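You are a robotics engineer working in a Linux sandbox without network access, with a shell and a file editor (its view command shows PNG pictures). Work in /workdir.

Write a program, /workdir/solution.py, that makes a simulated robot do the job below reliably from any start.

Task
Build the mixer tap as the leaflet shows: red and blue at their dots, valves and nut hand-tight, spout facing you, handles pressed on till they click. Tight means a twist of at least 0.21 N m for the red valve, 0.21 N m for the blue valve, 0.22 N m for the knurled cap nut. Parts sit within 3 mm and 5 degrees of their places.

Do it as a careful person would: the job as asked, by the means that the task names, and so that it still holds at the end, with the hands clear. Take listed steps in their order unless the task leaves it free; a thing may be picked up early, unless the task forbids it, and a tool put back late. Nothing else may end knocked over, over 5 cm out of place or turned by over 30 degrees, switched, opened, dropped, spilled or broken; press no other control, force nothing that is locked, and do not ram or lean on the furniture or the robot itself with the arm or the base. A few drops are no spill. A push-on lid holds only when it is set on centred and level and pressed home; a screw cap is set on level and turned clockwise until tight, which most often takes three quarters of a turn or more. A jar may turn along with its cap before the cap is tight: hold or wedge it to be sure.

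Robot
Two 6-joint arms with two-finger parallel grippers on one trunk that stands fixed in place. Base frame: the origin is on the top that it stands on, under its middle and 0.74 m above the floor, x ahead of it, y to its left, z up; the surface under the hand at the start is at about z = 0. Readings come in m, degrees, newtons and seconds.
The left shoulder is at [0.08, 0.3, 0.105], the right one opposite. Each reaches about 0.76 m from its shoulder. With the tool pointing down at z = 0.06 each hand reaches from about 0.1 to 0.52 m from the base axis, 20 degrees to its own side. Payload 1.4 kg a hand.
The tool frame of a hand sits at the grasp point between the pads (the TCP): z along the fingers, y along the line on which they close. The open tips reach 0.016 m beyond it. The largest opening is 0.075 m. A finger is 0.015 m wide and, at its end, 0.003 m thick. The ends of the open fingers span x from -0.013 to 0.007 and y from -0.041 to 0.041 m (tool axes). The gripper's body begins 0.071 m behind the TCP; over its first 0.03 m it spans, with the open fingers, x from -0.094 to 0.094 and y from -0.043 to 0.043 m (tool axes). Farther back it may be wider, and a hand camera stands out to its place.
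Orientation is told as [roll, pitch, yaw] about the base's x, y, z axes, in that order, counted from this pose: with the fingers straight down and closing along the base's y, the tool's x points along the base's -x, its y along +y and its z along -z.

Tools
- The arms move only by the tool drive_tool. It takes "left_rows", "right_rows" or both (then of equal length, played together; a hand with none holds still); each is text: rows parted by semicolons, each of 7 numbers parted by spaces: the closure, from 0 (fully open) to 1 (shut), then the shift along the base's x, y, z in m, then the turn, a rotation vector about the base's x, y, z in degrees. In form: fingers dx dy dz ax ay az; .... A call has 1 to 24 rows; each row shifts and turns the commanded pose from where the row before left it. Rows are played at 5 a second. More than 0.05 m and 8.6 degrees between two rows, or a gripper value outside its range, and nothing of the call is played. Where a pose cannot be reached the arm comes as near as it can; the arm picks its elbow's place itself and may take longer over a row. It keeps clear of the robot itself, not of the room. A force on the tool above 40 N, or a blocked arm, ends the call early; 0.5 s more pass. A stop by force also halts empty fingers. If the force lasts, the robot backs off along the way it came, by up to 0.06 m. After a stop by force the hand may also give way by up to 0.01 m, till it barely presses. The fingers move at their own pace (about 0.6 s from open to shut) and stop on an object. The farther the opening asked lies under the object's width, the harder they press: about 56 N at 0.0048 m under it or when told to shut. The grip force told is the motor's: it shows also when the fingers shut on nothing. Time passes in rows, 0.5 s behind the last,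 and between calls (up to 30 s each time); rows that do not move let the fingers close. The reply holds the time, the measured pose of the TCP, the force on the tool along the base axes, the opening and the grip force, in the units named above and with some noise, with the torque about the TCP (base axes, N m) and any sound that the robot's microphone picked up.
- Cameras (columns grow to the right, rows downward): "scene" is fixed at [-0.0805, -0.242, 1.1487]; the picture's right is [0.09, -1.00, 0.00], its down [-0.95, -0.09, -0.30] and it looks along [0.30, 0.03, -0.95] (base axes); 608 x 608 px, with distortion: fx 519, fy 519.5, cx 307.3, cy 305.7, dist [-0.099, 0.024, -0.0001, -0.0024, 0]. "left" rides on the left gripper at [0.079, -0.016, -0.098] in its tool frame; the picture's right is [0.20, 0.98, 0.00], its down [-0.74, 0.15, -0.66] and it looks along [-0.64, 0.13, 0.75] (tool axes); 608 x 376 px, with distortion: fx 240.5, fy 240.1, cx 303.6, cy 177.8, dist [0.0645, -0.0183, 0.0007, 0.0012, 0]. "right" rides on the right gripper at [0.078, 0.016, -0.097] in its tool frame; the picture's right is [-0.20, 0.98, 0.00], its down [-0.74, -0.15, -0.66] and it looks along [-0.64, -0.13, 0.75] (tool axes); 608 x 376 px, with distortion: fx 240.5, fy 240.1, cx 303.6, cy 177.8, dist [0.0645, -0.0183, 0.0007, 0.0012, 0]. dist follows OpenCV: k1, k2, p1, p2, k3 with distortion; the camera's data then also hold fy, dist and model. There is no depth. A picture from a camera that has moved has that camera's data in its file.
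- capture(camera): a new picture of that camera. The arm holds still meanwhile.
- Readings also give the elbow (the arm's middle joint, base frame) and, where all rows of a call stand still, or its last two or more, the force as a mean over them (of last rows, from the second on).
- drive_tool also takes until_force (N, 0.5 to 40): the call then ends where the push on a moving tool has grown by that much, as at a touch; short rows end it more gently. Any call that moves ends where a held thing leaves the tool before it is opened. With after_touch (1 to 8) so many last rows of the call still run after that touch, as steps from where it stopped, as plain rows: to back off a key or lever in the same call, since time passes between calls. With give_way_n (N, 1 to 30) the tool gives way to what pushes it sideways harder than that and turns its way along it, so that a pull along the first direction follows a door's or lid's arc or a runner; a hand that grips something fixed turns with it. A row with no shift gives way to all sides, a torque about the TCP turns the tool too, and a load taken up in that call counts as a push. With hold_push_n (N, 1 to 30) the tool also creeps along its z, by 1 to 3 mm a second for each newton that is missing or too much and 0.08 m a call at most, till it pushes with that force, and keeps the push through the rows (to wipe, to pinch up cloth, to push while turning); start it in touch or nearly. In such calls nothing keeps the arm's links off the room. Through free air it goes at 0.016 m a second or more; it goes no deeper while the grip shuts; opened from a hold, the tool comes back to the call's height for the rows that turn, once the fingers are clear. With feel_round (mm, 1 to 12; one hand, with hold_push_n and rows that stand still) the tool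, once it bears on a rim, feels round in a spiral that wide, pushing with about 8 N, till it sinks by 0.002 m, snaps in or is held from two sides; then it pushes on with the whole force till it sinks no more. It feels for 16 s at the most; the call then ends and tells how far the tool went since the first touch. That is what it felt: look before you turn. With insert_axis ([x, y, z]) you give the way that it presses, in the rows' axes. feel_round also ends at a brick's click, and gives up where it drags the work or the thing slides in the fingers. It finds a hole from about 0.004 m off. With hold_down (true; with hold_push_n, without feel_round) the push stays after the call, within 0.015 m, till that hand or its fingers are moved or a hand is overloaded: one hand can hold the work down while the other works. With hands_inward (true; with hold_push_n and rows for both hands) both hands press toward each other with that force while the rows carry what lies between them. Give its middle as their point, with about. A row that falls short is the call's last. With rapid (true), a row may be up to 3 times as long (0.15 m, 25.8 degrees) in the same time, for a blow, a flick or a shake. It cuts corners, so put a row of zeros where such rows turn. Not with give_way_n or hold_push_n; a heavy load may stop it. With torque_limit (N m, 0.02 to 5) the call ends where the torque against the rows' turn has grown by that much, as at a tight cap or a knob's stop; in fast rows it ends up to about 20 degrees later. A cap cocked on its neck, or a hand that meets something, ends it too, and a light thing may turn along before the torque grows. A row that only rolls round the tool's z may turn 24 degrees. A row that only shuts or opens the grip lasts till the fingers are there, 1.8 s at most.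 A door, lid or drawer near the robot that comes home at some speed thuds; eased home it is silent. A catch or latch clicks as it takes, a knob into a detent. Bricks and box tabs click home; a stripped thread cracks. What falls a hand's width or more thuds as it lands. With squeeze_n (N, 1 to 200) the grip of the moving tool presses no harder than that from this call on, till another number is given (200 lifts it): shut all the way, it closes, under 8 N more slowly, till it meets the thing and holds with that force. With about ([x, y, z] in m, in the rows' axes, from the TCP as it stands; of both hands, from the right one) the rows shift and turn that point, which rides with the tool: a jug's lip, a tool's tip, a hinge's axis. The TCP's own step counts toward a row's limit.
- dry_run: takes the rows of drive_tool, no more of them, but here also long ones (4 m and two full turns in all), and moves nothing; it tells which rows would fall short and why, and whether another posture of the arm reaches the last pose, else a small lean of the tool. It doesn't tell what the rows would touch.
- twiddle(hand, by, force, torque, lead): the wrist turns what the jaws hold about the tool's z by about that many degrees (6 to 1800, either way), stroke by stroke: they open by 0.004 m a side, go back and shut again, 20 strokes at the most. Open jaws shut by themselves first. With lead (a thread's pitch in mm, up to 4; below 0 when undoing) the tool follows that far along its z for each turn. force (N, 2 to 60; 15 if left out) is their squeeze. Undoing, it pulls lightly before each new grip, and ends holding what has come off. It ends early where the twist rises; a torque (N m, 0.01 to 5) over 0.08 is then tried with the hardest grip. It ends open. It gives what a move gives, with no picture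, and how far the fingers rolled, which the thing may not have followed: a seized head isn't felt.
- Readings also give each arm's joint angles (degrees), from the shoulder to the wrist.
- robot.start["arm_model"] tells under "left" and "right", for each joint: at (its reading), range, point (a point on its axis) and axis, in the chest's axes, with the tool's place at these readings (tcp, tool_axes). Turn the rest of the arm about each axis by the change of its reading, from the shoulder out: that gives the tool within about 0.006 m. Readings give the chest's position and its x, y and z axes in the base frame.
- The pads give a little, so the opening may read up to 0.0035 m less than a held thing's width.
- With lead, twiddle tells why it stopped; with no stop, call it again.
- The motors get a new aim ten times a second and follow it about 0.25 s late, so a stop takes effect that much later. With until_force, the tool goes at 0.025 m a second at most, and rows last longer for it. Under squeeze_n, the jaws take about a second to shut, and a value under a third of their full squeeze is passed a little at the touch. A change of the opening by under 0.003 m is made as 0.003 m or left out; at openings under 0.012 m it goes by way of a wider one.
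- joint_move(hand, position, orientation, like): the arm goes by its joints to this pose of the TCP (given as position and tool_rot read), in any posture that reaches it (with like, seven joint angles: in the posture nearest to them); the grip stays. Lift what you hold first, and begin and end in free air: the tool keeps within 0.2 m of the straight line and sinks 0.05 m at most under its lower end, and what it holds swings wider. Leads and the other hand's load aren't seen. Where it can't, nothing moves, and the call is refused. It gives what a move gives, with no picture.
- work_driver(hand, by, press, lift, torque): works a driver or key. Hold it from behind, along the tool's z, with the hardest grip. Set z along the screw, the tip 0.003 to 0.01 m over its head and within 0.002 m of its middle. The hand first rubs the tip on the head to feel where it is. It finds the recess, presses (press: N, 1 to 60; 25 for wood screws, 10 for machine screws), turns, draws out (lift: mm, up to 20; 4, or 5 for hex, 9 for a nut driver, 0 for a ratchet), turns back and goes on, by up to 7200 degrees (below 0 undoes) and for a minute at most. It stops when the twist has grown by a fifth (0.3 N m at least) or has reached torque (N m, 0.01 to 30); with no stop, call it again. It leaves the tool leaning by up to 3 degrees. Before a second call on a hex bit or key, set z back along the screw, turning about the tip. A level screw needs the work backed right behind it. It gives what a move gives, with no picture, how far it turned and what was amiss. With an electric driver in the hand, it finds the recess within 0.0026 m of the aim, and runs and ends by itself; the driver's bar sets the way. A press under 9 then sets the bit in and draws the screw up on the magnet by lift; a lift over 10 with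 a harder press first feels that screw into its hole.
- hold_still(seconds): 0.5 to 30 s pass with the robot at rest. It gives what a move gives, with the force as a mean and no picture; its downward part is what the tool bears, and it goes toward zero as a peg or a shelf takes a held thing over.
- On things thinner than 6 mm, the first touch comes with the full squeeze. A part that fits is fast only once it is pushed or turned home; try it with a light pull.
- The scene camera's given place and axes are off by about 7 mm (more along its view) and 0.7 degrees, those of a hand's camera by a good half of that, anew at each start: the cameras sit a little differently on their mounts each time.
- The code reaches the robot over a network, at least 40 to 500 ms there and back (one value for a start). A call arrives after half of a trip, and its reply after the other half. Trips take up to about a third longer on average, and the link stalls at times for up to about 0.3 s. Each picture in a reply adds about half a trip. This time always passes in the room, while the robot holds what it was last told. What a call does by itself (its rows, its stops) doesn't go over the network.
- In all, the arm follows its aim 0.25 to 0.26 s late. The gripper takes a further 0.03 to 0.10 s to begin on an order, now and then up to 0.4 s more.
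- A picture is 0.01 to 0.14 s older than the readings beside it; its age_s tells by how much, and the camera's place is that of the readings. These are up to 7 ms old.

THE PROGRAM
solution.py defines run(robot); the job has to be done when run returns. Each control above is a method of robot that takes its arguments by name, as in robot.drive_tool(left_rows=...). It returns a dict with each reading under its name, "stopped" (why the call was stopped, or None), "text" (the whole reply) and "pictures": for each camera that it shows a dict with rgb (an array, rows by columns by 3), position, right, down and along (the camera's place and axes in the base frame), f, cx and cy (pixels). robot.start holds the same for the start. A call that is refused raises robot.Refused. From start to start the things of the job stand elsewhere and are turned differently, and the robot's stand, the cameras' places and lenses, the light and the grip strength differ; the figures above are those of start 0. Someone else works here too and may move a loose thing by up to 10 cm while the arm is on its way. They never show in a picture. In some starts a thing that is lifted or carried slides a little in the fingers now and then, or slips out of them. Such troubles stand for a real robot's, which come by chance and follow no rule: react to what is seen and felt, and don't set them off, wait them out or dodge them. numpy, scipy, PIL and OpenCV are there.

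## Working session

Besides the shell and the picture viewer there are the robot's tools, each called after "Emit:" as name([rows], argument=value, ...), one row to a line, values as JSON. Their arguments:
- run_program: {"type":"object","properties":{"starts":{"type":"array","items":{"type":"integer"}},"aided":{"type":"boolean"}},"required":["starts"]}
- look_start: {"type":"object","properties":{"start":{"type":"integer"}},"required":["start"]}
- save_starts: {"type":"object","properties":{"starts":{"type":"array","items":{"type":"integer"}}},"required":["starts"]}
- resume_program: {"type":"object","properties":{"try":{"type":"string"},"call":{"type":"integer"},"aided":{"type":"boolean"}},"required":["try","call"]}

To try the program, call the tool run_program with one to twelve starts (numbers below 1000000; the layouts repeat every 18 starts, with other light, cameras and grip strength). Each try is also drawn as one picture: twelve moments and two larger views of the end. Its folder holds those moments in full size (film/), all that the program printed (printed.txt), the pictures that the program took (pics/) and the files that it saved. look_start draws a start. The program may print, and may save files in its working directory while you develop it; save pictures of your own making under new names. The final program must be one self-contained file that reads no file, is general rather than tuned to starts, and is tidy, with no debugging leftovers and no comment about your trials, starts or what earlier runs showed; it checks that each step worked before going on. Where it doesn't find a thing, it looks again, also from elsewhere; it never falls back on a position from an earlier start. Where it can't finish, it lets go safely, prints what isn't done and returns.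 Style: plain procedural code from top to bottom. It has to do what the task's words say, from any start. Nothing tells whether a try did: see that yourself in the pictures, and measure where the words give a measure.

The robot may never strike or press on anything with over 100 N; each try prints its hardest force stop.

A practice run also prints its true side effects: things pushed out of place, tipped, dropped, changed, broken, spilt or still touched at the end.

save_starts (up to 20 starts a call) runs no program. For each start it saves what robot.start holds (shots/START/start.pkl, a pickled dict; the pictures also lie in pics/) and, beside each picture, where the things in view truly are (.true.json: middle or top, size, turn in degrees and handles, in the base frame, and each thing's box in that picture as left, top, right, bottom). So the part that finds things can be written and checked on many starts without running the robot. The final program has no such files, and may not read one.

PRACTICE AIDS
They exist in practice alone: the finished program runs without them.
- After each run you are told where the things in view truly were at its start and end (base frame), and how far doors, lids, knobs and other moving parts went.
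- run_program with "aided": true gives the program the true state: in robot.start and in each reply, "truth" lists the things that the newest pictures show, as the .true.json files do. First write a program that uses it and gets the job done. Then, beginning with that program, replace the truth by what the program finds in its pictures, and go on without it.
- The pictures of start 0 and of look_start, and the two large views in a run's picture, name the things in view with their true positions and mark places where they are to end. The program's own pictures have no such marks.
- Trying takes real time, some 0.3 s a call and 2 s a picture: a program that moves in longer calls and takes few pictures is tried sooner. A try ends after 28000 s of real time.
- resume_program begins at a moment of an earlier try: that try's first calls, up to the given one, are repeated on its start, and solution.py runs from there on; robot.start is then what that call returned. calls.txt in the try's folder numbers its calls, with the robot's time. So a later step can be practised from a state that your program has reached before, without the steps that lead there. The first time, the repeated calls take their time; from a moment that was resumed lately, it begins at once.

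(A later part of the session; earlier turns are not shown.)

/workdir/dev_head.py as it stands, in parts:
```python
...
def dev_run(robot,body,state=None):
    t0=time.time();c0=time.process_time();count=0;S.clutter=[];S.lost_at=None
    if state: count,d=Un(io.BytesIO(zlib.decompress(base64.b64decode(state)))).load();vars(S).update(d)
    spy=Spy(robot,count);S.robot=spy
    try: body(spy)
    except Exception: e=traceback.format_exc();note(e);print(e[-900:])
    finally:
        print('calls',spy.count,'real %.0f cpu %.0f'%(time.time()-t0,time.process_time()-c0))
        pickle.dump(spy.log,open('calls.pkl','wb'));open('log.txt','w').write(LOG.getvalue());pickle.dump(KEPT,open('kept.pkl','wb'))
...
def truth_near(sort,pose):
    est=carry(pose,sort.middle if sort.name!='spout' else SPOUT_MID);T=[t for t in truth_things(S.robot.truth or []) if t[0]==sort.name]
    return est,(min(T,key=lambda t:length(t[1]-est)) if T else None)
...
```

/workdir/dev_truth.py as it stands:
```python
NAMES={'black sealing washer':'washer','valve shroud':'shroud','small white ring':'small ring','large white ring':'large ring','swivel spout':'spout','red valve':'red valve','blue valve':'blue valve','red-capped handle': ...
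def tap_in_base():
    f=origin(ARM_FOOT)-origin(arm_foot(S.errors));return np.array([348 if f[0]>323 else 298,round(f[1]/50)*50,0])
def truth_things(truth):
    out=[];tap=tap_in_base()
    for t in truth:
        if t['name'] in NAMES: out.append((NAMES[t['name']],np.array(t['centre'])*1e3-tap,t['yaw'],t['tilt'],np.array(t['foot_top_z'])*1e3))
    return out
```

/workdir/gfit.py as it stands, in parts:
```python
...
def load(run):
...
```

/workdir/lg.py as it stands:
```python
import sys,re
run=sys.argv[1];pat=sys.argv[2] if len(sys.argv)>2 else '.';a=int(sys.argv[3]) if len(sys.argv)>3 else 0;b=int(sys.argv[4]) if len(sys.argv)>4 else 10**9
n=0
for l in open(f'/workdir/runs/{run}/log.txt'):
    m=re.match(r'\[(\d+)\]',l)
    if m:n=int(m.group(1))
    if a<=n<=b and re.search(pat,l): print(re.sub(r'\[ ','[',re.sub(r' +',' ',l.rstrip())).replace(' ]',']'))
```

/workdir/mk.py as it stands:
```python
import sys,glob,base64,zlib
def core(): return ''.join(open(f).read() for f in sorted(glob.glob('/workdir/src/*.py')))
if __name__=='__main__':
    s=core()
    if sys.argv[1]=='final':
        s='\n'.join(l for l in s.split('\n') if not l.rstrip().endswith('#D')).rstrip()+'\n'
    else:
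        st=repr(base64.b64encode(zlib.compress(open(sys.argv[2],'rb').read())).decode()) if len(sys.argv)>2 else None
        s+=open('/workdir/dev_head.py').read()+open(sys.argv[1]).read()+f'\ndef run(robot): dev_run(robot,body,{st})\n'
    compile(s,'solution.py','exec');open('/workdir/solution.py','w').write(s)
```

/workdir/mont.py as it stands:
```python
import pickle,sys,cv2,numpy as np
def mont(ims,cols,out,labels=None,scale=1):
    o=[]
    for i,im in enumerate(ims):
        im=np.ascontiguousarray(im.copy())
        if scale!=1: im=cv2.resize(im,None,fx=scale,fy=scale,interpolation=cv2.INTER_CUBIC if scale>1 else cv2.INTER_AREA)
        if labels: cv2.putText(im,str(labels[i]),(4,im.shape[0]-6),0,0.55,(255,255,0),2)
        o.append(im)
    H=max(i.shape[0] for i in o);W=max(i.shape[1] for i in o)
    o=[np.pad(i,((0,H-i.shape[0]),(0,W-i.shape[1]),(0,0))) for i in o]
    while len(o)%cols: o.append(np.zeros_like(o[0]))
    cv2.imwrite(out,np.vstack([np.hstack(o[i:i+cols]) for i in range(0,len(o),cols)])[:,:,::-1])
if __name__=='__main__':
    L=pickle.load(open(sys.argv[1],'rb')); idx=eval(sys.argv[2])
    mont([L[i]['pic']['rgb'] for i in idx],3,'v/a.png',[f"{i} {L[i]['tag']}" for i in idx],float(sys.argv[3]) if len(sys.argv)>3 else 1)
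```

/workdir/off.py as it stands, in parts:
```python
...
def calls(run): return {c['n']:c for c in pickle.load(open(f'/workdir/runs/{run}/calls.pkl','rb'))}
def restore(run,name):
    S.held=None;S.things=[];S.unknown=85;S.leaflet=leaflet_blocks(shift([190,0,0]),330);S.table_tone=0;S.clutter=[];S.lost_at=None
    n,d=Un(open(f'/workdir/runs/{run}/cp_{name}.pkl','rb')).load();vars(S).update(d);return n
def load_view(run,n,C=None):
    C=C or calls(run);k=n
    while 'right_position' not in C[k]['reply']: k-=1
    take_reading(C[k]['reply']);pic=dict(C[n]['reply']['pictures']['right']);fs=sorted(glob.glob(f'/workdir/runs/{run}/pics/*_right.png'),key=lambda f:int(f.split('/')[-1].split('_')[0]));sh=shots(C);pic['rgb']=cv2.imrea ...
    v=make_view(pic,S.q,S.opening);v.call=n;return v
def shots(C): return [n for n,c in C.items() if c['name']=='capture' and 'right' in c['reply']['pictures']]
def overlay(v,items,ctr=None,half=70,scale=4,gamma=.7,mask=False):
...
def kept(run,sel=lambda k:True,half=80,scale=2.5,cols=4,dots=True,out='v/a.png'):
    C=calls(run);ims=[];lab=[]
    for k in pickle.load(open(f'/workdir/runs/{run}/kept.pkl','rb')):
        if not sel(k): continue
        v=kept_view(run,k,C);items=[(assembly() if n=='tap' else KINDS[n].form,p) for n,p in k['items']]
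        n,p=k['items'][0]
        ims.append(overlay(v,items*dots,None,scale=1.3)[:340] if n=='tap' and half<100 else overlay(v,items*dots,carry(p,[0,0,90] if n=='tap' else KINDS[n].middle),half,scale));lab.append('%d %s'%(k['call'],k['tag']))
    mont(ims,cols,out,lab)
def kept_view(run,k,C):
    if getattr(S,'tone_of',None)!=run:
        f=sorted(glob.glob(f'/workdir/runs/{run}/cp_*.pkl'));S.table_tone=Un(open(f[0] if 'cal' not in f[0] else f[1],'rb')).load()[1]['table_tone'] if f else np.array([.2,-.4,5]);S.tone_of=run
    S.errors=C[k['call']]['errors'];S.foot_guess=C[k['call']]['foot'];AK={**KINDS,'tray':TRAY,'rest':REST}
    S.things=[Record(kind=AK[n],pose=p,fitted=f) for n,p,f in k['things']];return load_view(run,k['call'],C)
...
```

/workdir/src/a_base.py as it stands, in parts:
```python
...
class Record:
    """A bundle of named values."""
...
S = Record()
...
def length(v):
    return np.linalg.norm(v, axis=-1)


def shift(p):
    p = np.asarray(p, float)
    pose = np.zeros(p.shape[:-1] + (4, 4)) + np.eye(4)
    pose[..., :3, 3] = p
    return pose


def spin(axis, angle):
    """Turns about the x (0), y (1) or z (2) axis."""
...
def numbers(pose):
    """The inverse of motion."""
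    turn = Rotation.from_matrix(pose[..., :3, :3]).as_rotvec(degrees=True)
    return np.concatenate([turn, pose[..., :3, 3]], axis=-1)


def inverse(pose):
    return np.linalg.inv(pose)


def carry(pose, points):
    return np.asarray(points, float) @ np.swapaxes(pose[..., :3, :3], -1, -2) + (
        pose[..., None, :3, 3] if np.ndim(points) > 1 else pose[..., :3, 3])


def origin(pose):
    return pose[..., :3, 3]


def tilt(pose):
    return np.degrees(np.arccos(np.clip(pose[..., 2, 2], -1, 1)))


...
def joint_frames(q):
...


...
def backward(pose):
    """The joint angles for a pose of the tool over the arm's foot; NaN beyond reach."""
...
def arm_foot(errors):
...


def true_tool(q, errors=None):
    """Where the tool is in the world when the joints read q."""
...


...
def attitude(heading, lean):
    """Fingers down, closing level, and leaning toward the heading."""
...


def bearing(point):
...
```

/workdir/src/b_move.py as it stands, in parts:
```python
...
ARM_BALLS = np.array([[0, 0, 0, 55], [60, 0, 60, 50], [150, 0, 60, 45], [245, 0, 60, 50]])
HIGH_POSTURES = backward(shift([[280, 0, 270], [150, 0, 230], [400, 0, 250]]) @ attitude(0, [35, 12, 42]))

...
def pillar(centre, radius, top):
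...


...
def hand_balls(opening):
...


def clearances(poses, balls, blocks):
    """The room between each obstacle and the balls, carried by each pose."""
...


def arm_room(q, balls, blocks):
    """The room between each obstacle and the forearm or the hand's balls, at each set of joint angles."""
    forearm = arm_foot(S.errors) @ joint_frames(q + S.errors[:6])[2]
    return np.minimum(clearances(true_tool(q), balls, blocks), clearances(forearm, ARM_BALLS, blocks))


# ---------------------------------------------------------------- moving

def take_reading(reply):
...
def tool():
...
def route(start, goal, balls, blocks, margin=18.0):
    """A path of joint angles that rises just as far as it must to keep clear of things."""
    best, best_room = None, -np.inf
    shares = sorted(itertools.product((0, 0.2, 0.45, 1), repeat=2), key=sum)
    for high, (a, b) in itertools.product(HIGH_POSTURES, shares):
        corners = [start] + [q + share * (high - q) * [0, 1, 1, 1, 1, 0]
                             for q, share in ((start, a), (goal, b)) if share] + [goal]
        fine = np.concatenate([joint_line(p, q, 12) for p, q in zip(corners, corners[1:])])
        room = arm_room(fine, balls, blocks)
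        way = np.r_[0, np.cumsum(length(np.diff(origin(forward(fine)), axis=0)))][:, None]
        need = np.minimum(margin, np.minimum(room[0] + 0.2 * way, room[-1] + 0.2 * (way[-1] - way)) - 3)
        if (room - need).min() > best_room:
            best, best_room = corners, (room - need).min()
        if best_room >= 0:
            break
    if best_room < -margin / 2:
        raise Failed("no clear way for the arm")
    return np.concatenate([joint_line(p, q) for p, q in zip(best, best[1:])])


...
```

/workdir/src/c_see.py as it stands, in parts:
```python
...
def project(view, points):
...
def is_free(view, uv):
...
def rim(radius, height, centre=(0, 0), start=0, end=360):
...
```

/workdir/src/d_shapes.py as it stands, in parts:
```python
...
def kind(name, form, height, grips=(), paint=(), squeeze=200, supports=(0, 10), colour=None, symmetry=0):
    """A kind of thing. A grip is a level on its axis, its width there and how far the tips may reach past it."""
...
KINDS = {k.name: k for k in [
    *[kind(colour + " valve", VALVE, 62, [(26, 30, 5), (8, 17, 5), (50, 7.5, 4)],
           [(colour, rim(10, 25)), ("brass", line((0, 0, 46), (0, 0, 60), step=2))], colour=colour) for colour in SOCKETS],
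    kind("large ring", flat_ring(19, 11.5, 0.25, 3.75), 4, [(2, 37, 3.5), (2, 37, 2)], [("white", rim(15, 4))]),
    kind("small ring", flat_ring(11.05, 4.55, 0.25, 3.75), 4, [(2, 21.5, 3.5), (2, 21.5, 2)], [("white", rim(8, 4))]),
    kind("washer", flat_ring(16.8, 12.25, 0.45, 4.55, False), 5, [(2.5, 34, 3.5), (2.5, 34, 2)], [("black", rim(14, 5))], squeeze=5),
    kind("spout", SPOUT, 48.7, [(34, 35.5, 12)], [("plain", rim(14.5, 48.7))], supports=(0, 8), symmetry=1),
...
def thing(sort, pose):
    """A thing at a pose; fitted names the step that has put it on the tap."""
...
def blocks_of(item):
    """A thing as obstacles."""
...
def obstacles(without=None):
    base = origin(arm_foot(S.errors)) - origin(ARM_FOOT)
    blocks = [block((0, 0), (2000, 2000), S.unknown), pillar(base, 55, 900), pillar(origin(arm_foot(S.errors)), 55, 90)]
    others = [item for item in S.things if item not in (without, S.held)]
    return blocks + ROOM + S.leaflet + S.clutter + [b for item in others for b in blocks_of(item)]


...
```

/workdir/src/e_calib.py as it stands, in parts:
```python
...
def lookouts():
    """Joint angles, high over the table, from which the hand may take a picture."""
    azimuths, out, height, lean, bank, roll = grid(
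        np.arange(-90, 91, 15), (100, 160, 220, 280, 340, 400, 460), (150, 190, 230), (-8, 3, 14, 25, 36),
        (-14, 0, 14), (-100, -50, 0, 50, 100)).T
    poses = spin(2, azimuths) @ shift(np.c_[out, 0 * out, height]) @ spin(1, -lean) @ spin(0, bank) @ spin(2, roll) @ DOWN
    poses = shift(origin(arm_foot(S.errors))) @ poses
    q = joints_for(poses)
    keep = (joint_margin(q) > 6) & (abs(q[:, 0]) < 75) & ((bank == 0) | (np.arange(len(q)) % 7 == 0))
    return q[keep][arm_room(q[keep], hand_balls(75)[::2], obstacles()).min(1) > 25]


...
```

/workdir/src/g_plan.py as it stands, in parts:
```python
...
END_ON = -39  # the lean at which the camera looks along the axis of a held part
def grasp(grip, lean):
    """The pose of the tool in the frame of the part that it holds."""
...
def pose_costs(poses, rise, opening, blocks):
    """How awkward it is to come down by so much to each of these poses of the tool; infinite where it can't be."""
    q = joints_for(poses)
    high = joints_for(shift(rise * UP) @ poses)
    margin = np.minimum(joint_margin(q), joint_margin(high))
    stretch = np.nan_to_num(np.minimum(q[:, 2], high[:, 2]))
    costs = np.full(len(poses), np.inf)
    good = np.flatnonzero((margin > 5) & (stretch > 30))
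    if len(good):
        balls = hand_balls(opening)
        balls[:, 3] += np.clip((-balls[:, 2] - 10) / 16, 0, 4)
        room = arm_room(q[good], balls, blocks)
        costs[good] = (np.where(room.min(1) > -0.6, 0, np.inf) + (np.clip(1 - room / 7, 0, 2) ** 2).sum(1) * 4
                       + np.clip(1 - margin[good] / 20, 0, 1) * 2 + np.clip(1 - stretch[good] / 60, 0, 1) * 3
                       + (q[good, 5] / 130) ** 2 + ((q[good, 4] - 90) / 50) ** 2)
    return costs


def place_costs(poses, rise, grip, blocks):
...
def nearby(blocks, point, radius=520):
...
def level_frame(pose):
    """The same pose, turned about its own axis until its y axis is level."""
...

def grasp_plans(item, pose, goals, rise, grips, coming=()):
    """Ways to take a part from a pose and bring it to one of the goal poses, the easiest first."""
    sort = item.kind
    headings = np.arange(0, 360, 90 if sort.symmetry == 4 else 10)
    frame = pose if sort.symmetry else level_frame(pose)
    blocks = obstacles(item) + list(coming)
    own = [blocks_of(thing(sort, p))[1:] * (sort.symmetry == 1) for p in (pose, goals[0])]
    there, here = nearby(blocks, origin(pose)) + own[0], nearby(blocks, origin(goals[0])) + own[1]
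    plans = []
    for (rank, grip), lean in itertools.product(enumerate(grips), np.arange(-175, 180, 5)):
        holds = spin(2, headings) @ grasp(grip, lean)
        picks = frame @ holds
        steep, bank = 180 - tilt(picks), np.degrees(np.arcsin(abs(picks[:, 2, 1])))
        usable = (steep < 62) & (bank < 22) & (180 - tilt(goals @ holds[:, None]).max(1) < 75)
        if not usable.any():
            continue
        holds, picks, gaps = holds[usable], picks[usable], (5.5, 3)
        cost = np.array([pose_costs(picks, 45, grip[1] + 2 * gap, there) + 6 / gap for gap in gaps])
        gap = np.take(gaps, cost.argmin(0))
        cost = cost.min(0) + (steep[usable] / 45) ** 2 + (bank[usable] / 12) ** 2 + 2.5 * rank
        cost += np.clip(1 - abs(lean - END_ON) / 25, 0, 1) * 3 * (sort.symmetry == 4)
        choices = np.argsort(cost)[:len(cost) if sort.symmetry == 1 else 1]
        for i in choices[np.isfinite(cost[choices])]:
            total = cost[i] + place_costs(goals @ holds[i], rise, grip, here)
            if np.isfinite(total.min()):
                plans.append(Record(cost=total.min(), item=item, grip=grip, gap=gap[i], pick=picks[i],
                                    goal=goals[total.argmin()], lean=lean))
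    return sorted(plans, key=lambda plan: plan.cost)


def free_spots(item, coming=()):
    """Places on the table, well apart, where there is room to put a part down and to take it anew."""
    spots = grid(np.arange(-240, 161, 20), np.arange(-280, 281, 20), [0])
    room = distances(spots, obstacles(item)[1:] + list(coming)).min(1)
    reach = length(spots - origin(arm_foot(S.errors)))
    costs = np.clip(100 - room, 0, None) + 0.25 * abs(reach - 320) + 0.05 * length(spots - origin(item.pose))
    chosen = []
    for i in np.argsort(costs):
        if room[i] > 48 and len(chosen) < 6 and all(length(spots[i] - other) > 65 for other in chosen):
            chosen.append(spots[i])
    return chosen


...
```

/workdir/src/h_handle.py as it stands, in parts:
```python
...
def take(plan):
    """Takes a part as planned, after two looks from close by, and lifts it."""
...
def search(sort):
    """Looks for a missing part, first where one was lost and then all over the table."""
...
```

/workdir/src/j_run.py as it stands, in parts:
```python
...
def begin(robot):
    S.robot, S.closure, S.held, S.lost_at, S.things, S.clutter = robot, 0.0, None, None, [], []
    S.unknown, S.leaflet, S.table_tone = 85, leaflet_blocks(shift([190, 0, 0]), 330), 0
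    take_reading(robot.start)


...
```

View /workdir/v/a.png

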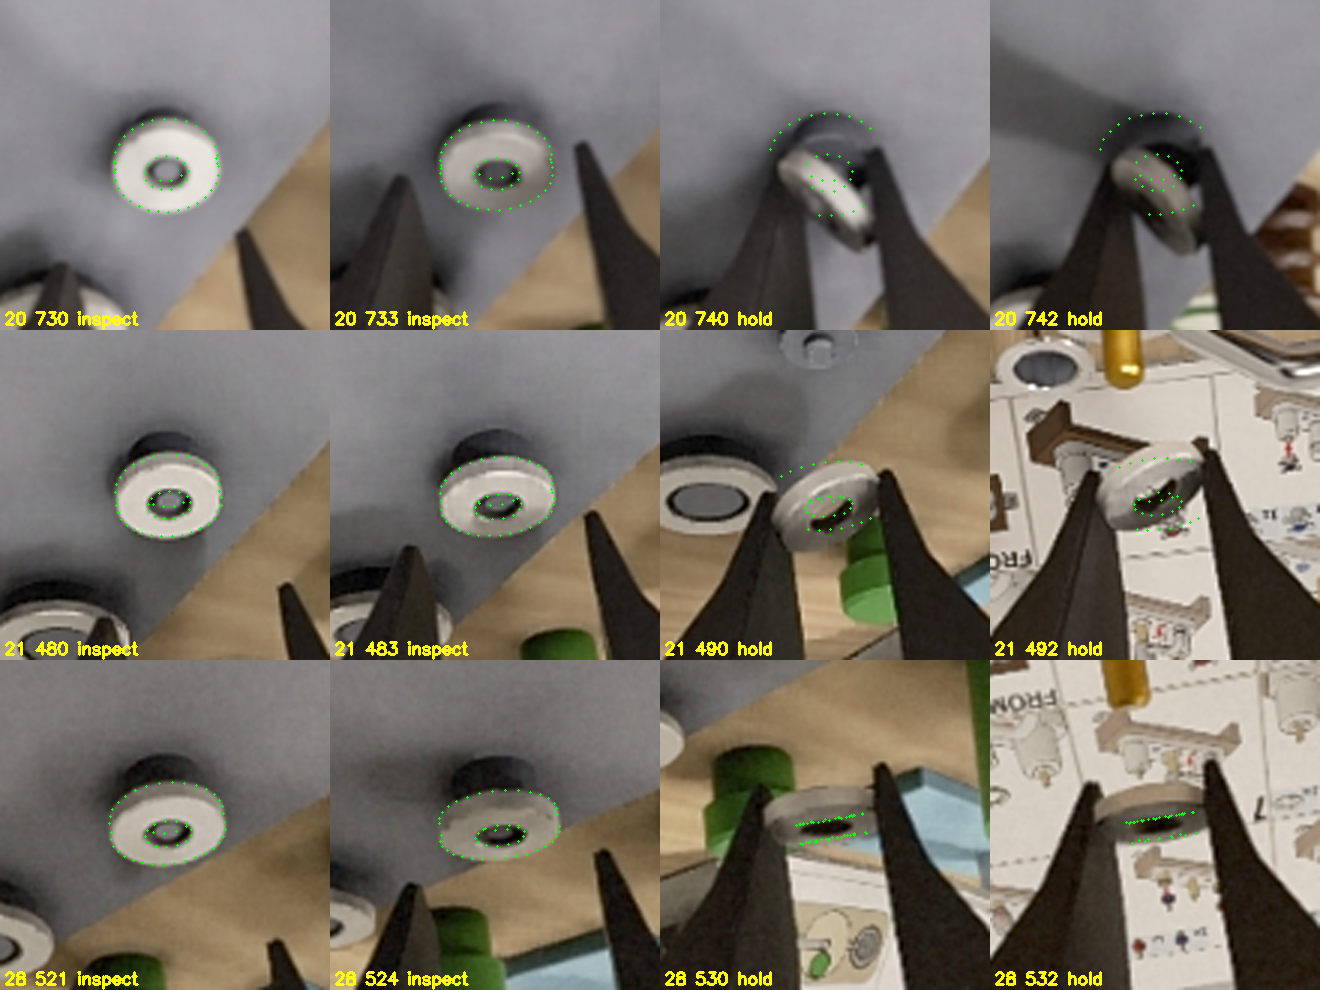

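```bash
cd /workdir; export OMP_NUM_THREADS=1; python lg.py 025_start22 '.' 830 850 | cut -c1-230; cat > x.py <<'E'
exec(open('off.py').read())
C=calls('025_start22');restore('025_start22','s12')
for n in range(834,845):
    r=C[n]['reply']
    if 'right_position' in r:
        take_reading(r);room=arm_room(S.q[None],hand_balls(S.opening),obstacles())[0];print(n,S.q.round(),origin(tool()).round(),r['right_force'],r['right_moment'],room.min().round(1),np.round(obstacles()[room.argmin()]))
for i in S.things: print(i.kind.name,origin(i.pose).round())
print(origin(arm_foot(S.errors)))
E
python x.py; python lg.py 025_start29 'take|TROUBLE|gripped|stopped|prepare .* valve' 50 170 | cut -c1-200
```

```text
[832] tap 0.78 596 [-0.03 0.12 0.12 0.4 0.46 -0.85]
[832] fitted spout 0.59 0.89 0.68 [-0.55 -0.88 3.6] tilt 0.16 yaw 178.29
[832] TRUE [-55. 1. 103.] est-true [0.55 -0.2 5.4] tilt 0 yaw -91.0
[832] checkpoint s12
[832] === STEP 12 red handle
[832] take red handle lean 45 cost 6.09 (21, 50, 6) 5.5 [9.86 -38.66 161.35 15.91 72.8 -14.9]
[835] inspect red handle 0.39 0.65 1.0 [9.43 6.47 -0.24] [1.41 -1.46 1.03 0.58 0.63 -0.25]
[836] settle [-4.93 -3.63 7.82]
[837] stopped stopped in row 1 (right hand): the force on the tool passed its limit at 45 N (the readings are from after the stop); the commanded pose is now the measured one []
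[837] settle [-9.81 -5.11 5.79]
[838] inspect red handle 0.37 0.7 1.0 [0.62 0.78 0.77] [0.33 -0.75 0.04 -1.06 -0.8 0.76]
[839] stopped stopped in row 2 (right hand): the force on the tool passed its limit at 40 N (the readings are from after the stop); the commanded pose is now the measured one []
[840] settle [-5.37 -2.83 8.11]
[841] stopped stopped in row 1 (right hand): the force on the tool passed its limit at 57 N (the readings are from after the stop); the commanded pose is now the measured one []
[841] settle [-9.71 -4.26 7.02]
[842] settle [-5.83 -2.74 5.17]
[843] gripped 48.7 56.4 [-0.22 -1.1 17.16]
[845] hold red handle 0.45 0.66 [0.33 -0.81 0.01 1.23 -0.59 -2.61] 48.7
[846] stopped None ['right hand out of reach, approached as far as the arm can: row 13 (row 13: joint 4 at its end (1 is at the shoulder); short by 0.019 m and 3.0 degrees)']
[848] tap 0.76 222 [-0.11 0.12 1.26 -0.6 0.76 -0.26]
[848] hold red handle 0.35 0.66 [-0.07 -0.41 -0.47 0.03 -0.02 -0.5] 48.7
[848] HELD est-true [8.95 8.01 -4.75] along ray 12.8 tilt 1.1 true 6
[849] settle [-1.12 0.33 -0.8]
[850] tap 0.71 233 [-0.19 0.3 0.95 0. -0.06 -0.27]
[850] hold red handle 0.39 0.7 [-0.2 3.54 -0.79 -2.86 0.29 0.94] 48.7
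[850] HELD est-true [10.03 9.05 -2.24] along ray 13.5 tilt 3.4 true 6
834 [ 10. -42. 153.  28.  73. -15.] [-80. -76.  63.] [1.9, -0.4, 1.1] [0.02, 0.04, 0.04] 9.4 [  0.   0.   1.   0.  45. 120.   0.  46.]
836 [  9. -41. 156.  22.  72. -15.] [-75. -73.  51.] [-15.1, -6.1, 15.2] [-0.34, -0.41, -0.5] -0.1 [  0.   0.   1.   0.  45. 120.   0.  46.]
837 [  9. -41. 156.  24.  72. -14.] [-80. -75.  49.] [-0.7, -0.1, 0.5] [0.01, 0.04, 0.0] 5.0 [  0.   0.   1.   0.  45. 120.   0.  46.]
839 [  9. -41. 157.  23.  72. -14.] [-81. -74.  45.] [-0.8, 0.2, 1.3] [-0.02, 0.06, 0.0] 5.1 [  0.   0.   1.   0.  45. 120.   0.  46.]
840 [ 10. -39. 160.  16.  72. -14.] [-75. -72.  32.] [-25.1, -7.1, 22.4] [-0.42, -1.09, -0.84] -0.2 [  0.   0.   1.   0.  45. 120.   0.  46.]
841 [  9. -40. 160.  18.  71. -14.] [-79. -73.  31.] [-2.0, 0.3, -0.8] [0.02, -0.11, 0.01] 3.2 [-61. -91.   1.  -1.   2.   4.   0.  20.]
842 [ 10. -38. 160.  16.  71. -14.] [-76. -72.  29.] [-24.2, -8.6, 24.1] [-0.38, -1.25, -0.85] 0.2 [  0.   0.   1.   0.  45. 120.   0.  46.]
843 [ 10. -38. 161.  13.  71. -14.] [-72. -70.  27.] [-10.8, -4.2, 11.8] [-0.03, -0.16, -0.25] -0.7 [-61. -91.   1.  -1.   2.   4.   0.  20.]
844 [ 11. -40. 155.  22.  72. -14.] [-69. -67.  60.] [-0.1, 0.7, -1.8] [0.04, 0.0, 0.0] 1.9 [  0.   0.   1.   0.  45. 120.   0.  46.]
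tray [ 12. 238.   0.]
rest [110. -84.   0.]
red valve [ 0. 76. 70.]
blue valve [  0. -76.  70.]
large ring [ 0.  0. 63.]
large ring [  0.   0. 115.]
small ring [  0.  76. 110.]
small ring [  0. -76. 110.]
washer [ 0. 76. 81.]
washer [  0. -76.  81.]
spout [ 0.  0. 67.]
red handle [-74. -72.  -5.]
blue handle [   1. -195.   -3.]
shroud [ 0. 76. 63.]
shroud [  0. -76.  63.]
nut [  0.   0. 118.]
[-287.74 -148.73   -0.48]
[52] prepare red valve 25.11
[52] take red valve lean -90 cost 15.9 (26, 30, 5) 3.0 [53.01 48.92 58.6 54.23 91.51 97.34]
[64] gripped 29.6 57.9 [0.68 -0.48 10.13]
[77] prepare blue valve 32.12
[77] take blue valve lean -95 cost 14.0 (50, 7.5, 4) 5.5 [55.23 43.7 67.91 69.1 93.99 -98.71]
[87] gripped 0.0 44.8 [-0.4 0.28 16.96]
[87] TROUBLE a part slipped out of the fingers
[97] prepare red valve 5.88
[97] prepare blue valve 25.08
[97] take blue valve lean -95 cost 13.48 (50, 7.5, 4) 5.5 [56.25 41.31 71.83 67.28 94.46 -100.64]
[108] gripped 0.0 42.3 [-2.46 1. 15.22]
[108] TROUBLE a part slipped out of the fingers
[116] prepare red valve 5.88
[116] prepare blue valve inf
[116] take blue valve lean -95 cost 14.15 (50, 7.5, 4) 5.5 [58.55 35.57 82.11 61.39 95.09 -110.21]
[128] gripped 0.0 42.7 [-2.78 1.19 16.02]
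[128] TROUBLE a part slipped out of the fingers
[137] prepare red valve 5.88
[137] prepare blue valve inf
[137] take blue valve lean -90 cost 12.96 (50, 7.5, 4) 5.5 [59.14 37.01 78.37 66.09 89.78 -95.7]
[148] gripped 6.7 58.2 [-1.38 -0.46 14.46]
[160] take washer lean 20 cost 2.13 (2.5, 34, 3.5) 5.5 [62.49 36.69 75.68 53.49 93.75 22.32]
[169] gripped 32.9 7.9 [1.55 -0.49 11.32]
```

```bash
cd /workdir; export OMP_NUM_THREADS=1; cat > x.py <<'E'
exec(open('off.py').read())
ims=[];lab=[]
for run,a,b in (('025_start22',835,848),('025_start29',77,86),('025_start29',137,152)):
    C=calls(run)
    for k in pickle.load(open(f'runs/{run}/kept.pkl','rb')):
        if a<=k['call']<=b and k['tag'] in('inspect','hold'):
            v=kept_view(run,k,C);n,p=k['items'][0];ims.append(overlay(v,[(KINDS[n].form,p)],carry(p,KINDS[n].middle),110,1.7));lab.append('%s %d %s'%(run[-2:],k['call'],k['tag']))
            S.robot=Record(truth=k['truth']);est,t=truth_near(KINDS[n],p);print(run,k['call'],est.round(1),t[1].round(1),t[2:4])
mont(ims,4,'v/a.png',lab)
E
python x.py; python lg.py 025_start29 '.' 77 88 | cut -c1-200;  python lg.py 025_start22 'found' | cut -c1-200
```

```text
025_start22 835 [-65.  -65.8   9.2] [-75. -72.  14.] (36.0, 0)
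025_start22 838 [-64.6 -65.1  10. ] [-75. -72.  14.] (36.0, 0)
025_start22 845 [-60.3 -61.4  40.5] [-71. -69.  44.] (37.0, 1)
025_start22 848 [ -2.5  72.8 159. ] [-11.  64. 164.] (44.0, 6)
025_start29 80 [ -2.6 158.5  11.5] [ -3. 158.  15.] (64.0, 90)
025_start29 82 [ -2.9 158.6  11.6] [ -3. 158.  15.] (64.0, 90)
025_start29 141 [-53.6 158.2  12.6] [-53. 158.  15.] (-114.0, 90)
025_start29 143 [-56.3 159.8  12.9] [-53. 158.  15.] (-114.0, 90)
025_start29 150 [-63.2 161.6  36.8] [-65. 163.  37.] (-105.0, 92)
025_start29 152 [-104.4   23.    54.9] [-106.   25.   55.] (147.0, 93)
[77] prepare blue valve 32.12
[77] take blue valve lean -95 cost 14.0 (50, 7.5, 4) 5.5 [55.23 43.7 67.91 69.1 93.99 -98.71]
[80] inspect blue valve 0.48 0.76 0.76 [-1.67 -0.24 -1.41] [0.02 0.05 0.26 -0.61 0.39 -1.44]
[81] settle [0.99 1.27 0.29]
[82] inspect blue valve 0.51 0.78 0.56 [-0.17 0.15 -0.11] [-0.11 -0.24 -0.23 -0.23 0.04 0.03]
[84] settle [1.5 -0.99 6.75]
[85] settle [1.71 -1.2 6.56]
[86] settle [0.28 0.12 6.02]
[87] gripped 0.0 44.8 [-0.4 0.28 16.96]
[87] TROUBLE a part slipped out of the fingers
[57] found red valve 0.61 [0.47 -0.21 -0. -21.1 270.62 9.85]
[57] found blue valve 0.71 [-16.15 87.98 16.44 55.91 113.99 11.98]
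[57] found large ring 0.91 [-0.29 0.32 0.01 111.3 203.98 17.65]
[57] found large ring 0.89 [-0.41 0.13 0. 112.99 268.76 17.43]
[57] found small ring 0.91 [-0.9 0.88 -0. 45.81 205.44 17.67]
[57] found small ring 0.82 [-1.95 1.84 0.04 47.98 269.92 17.03]
[57] found washer 0.87 [0.59 0.52 -0.01 -89.9 207.66 19.12]
[57] found washer 0.8 [-1.01 -1.99 -0.06 -87.89 271.94 18.85]
[57] found spout 0.6 [-1.98 1.05 90.06 111.18 -149.72 10.99]
[57] found red handle 0.45 [0.29 0.17 33.74 -74.14 -71.91 -4.56]
[57] found blue handle 0.46 [-0.18 -0.02 54.87 1. -195.03 -3.42]
[57] found shroud 0.63 [0.98 0.07 -0.02 -90.43 -214.25 -3.43]
[57] found shroud 0.62 [1.78 -0.59 -0.1 -172.01 -204.13 -2.3]
[57] found nut 0.58 [-0.25 -0.37 0.02 -92.92 14.48 -1.17]
```

View /workdir/v/a.png

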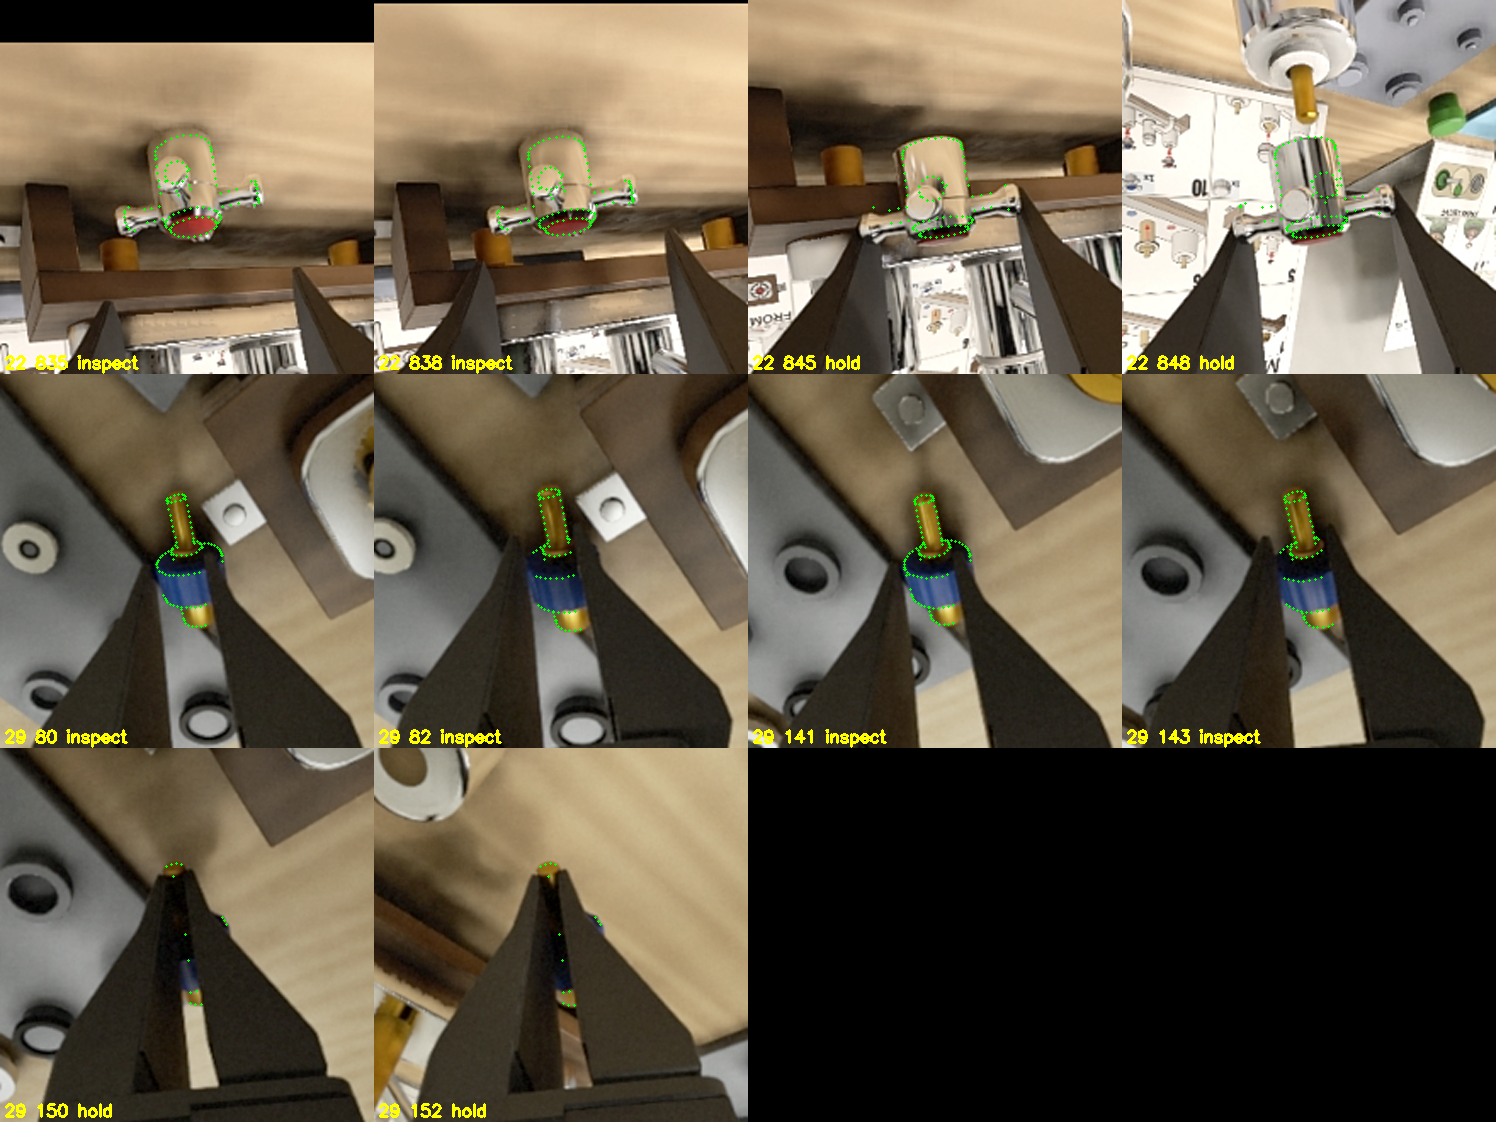

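```bash
cd /workdir; cp -r src src_025; cat > ed.py <<'E'
def sub(f,*pairs):
    p='/workdir/src/'+f+'.py';s=open(p).read()
    for a,b in zip(pairs[::2],pairs[1::2]):
        assert s.count(a)==1,(f,s.count(a),a);s=s.replace(a,b)
    open(p,'w').write(s)
def redef(f,name,new):
    import re
    p='/workdir/src/'+f+'.py';s=open(p).read()
    m=re.search(r'^def %s\(.*?(?=^\S|\Z)'%name,s,re.S|re.M) if False else None
    i=s.index('\ndef %s('%name)+1;m=re.search(r'\n\n\n(?=\S)',s[i:]);j=i+m.start() if m else len(s.rstrip('\n'))
    s=s[:i]+new.strip('\n')+s[j:] if new.strip() else s[:i]+s[j:].lstrip('\n')
    open(p,'w').write(s)
E
python - <<'E'
from ed import *
sub('b_move',
"HIGH_POSTURES = backward(shift([[280, 0, 270], [150, 0, 230], [400, 0, 250]]) @ attitude(0, [35, 12, 42]))",
"WRIST_BALLS = np.array([[62, 0, -74, 40], [40, 0, -10, 42]])\nHIGH_POSTURES = backward(shift([[280, 0, 270], [195, 0, 235], [400, 0, 250]]) @ attitude(0, [35, 24, 42]))")
redef('b_move','arm_room','''
def arm_room(q, balls, blocks):
    """The room between each obstacle and the arm or the hand's balls, at each set of joint angles."""
    forearm, wrist = arm_foot(S.errors) @ np.array(joint_frames(q + S.errors[:6])[2:4])
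    return np.min([clearances(true_tool(q), balls, blocks), clearances(forearm, ARM_BALLS, blocks),
                   clearances(wrist, WRIST_BALLS, blocks)], axis=0)
''')
sub('b_move',
"""    for high, (a, b) in itertools.product(HIGH_POSTURES, shares):
        corners = [start] + [q + share * (high - q) * [0, 1, 1, 1, 1, 0]
""","""    for unroll, high, (a, b) in itertools.product((0, 1), HIGH_POSTURES, shares):
        corners = [start] + [q + share * (high - q) * [0, 1, 1, 1, 1, unroll]
""")
sub('d_shapes',"pillar(base, 55, 900)","pillar(base, 45, 900)",
'''[("white", rim(15, 4))]),''','''[("white", rim(15, 4))], 12),''',
'''[("white", rim(8, 4))]),''','''[("white", rim(8, 4))], 12),''',
'''[("black", rim(14, 5))], squeeze=5),''','''[("black", rim(14, 5))], 5),''')
sub('e_calib',"arm_room(q[keep], hand_balls(75)[::2], obstacles())","arm_room(q[keep], hand_balls(75)[::-2], obstacles())")
sub('g_plan',
"+ (q[good, 5] / 130) ** 2 + ((q[good, 4] - 90) / 50) ** 2)",
"+ (q[good, 5] / 130) ** 2 + ((q[good, 4] - 90) / 50) ** 2\n                       + np.clip(abs(q[good, 0]) / 15 - 5, 0, None) ** 2)")
redef('g_plan','grasp_plans','''
def own_blocks(sort, pose, grip):
    """What the fingers must keep clear of on the part that they take: its tube, or what is wider than the grip."""
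    blocks = blocks_of(thing(sort, pose))
    return blocks[1:] if sort.symmetry == 1 else [b for b, solid in zip(blocks, sort.form.solids) if solid[6] > grip[1] / 2 + 4]


def repeat_costs(picks):
    """Puts a price on grasps like those that have been tried in vain."""
    changes = [numbers(inverse(pick) @ picks) for pick in S.tried]
    return 3.0 * sum((length(change[:, :3]) < 18) & (length(change[:, 3:]) < 20) for change in changes)


def grasp_plans(item, pose, goals, rise, grips, coming=()):
    """Ways to take a part from a pose and bring it to one of the goal poses, the easiest first."""
    sort = item.kind
    headings = np.arange(0, 360, 90 if sort.symmetry == 4 else 10)
    frame = pose if sort.symmetry == 4 else level_frame(pose)
    blocks = obstacles(item) + list(coming)
    around = nearby(blocks, origin(pose)), nearby(blocks, origin(goals[0]))
    plans = []
    for (rank, grip), lean in itertools.product(enumerate(grips), np.arange(-175, 180, 5)):
        holds = inverse(pose) @ frame @ spin(2, headings) @ grasp(grip, lean)
        picks = pose @ holds
        steep, bank = 180 - tilt(picks), np.degrees(np.arcsin(abs(picks[:, 2, 1])))
        usable = (steep < 62) & (bank < 22) & (180 - tilt(goals @ holds[:, None]).max(1) < 75)
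        if not usable.any():
            continue
        there, here = (near + own_blocks(sort, p, grip) for near, p in zip(around, (pose, goals[0])))
        holds, picks, gaps = holds[usable], picks[usable], (5.5, 3)
        cost = np.array([pose_costs(picks, 45, grip[1] + 2 * gap, there) + 6 / gap for gap in gaps])
        gap = np.take(gaps, cost.argmin(0))
        cost = cost.min(0) + (steep[usable] / 45) ** 2 + (bank[usable] / 12) ** 2 + 2.5 * rank + repeat_costs(picks)
        cost += np.clip(1 - abs(lean - END_ON) / 25, 0, 1) * 3 * (sort.symmetry == 4)
        cost += np.clip(lean / 20 - 0.5, 0, None) ** 2 * (sort.height < 6)
        choices = np.argsort(cost)[:len(cost) if sort.symmetry == 1 else 1]
        for i in choices[np.isfinite(cost[choices])]:
            total = cost[i] + place_costs(goals @ holds[i], rise, grip, here)
            if np.isfinite(total.min()):
                plans.append(Record(cost=total.min(), item=item, grip=grip, gap=gap[i], pick=picks[i],
                                    goal=goals[total.argmin()], lean=lean))
    return sorted(plans, key=lambda plan: plan.cost)
''')
sub('g_plan',"""    costs = np.clip(100 - room, 0, None) + 0.25 * abs(reach - 320) + 0.05 * length(spots - origin(item.pose))
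""","""    room[(reach < 190) | (abs(bearing(spots)) > 65)] = 0
    costs = np.clip(100 - room, 0, None) + 0.25 * abs(reach - 320) + 0.05 * length(spots - origin(item.pose))
""")
sub('j_run',"S.robot, S.closure, S.held, S.lost_at, S.things, S.clutter = robot, 0.0, None, None, [], []","S.robot, S.closure, S.held, S.lost_at, S.things, S.clutter, S.tried = robot, 0.0, None, None, [], [], []")
E
sed -i 's/S.clutter=\[\];S.lost_at=None/S.clutter=[];S.lost_at=None;S.tried=[]/' off.py dev_head.py
export OMP_NUM_THREADS=1; cat runs/LAY; cat > x.py <<'E'
exec(open('off.py').read())
run='009_start1';restore(run,'det');C=calls(run)
T={}
for c in C.values():
    for t in c['reply'].get('truth') or []:
        if 'spout' in t['name']: T=t
print(T,tap_in_base())
ctr=np.array(T['centre'])*1e3-tap_in_base();ims=[];lab=[]
for n in shots(C):
    v=load_view(run,n,C)
    if is_free(v,project(v,ctr)) and length(origin(v.eye)-ctr)<330: ims.append(overlay(v,[],ctr,110,1.6));lab.append(str(n))
mont(ims[:8],4,'v/a.png',lab[:8])
E
python x.py
```

```text
008_start0
008_start1
010_start2
010_start3
010_start4
010_start6
010_start9
019_start10
019_start11
019_start12
019_start13
019_start14
019_start15
019_start16
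019_start17
019_start5
019_start7
019_start8Traceback (most recent call last):
  File "/workdir/x.py", line 2, in <module>
    run='009_start1';restore(run,'det');C=calls(run)
                     ~~~~~~~^^^^^^^^^^^
  File "<string>", line 9, in restore
FileNotFoundError: [Errno 2] No such file or directory: '/workdir/runs/009_start1/cp_det.pkl'
```

View /workdir/v/a.png

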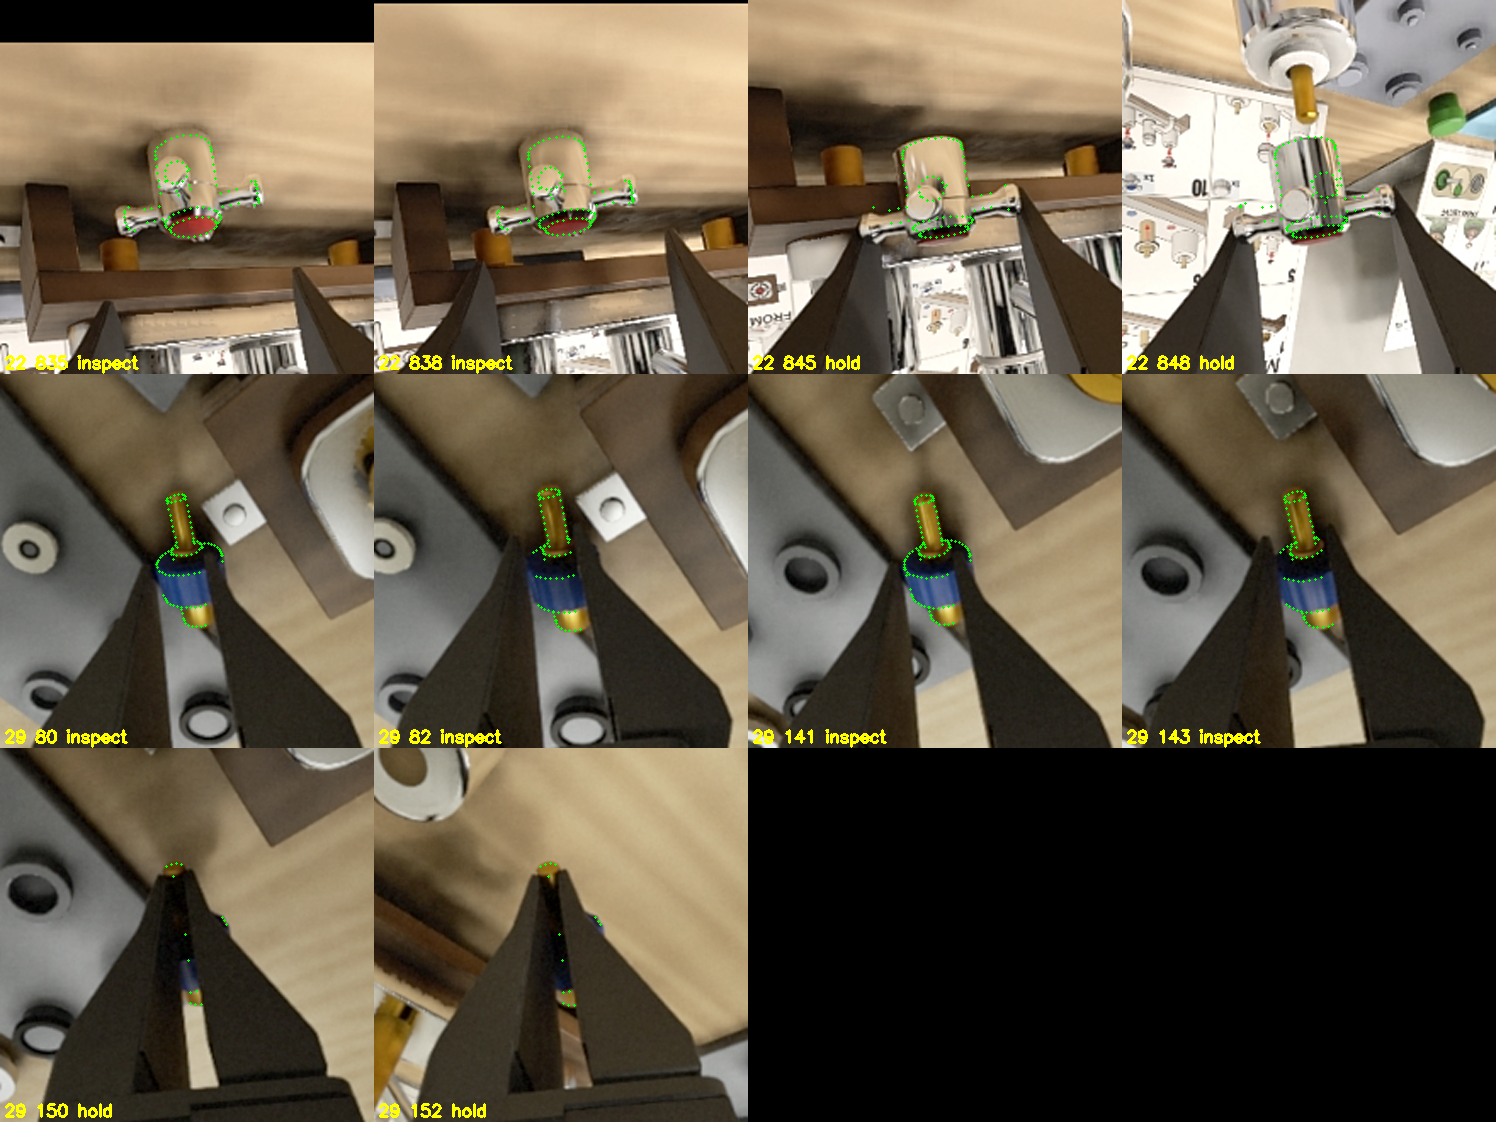

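```bash
cd /workdir; export OMP_NUM_THREADS=1; sed -i 's/009_start1/008_start1/' x.py; python x.py
```

```text
{'name': 'swivel spout', 'centre': [0.442, -0.274, 0.023], 'size': [0.036, 0.145, 0.073], 'yaw': 69.0, 'tilt': 90, 'foot_top_z': [-0.001, 0.047]} [ 348 -250    0]
```

View /workdir/v/a.png

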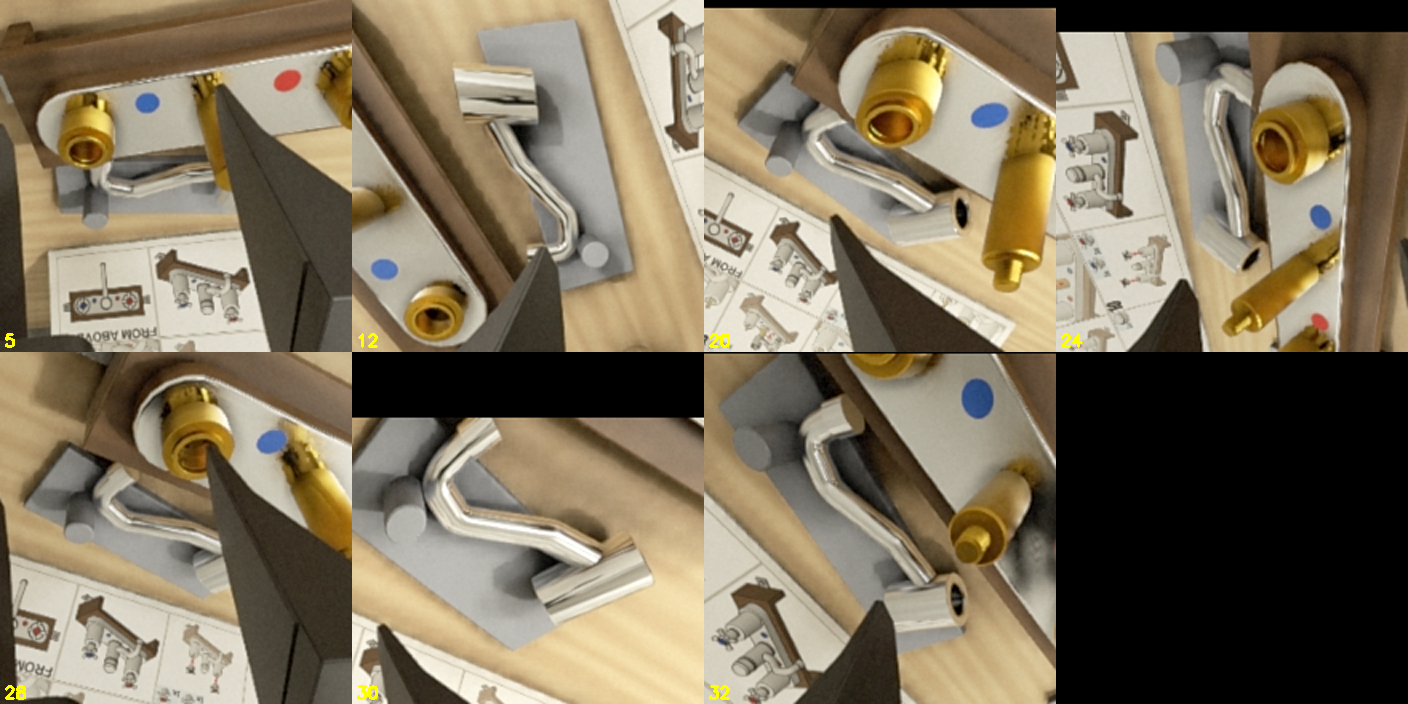

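Emit:
save_starts(starts=[19,37,55,73])

```text
shots/19: start.pkl, pics/000_scene.true.json, pics/000_right.true.json, pics/000_left.true.json
shots/37: start.pkl, pics/000_scene.true.json, pics/000_right.true.json, pics/000_left.true.json
shots/55: start.pkl, pics/000_scene.true.json, pics/000_right.true.json, pics/000_left.true.json
shots/73: start.pkl, pics/000_scene.true.json, pics/000_right.true.json, pics/000_left.true.json
```

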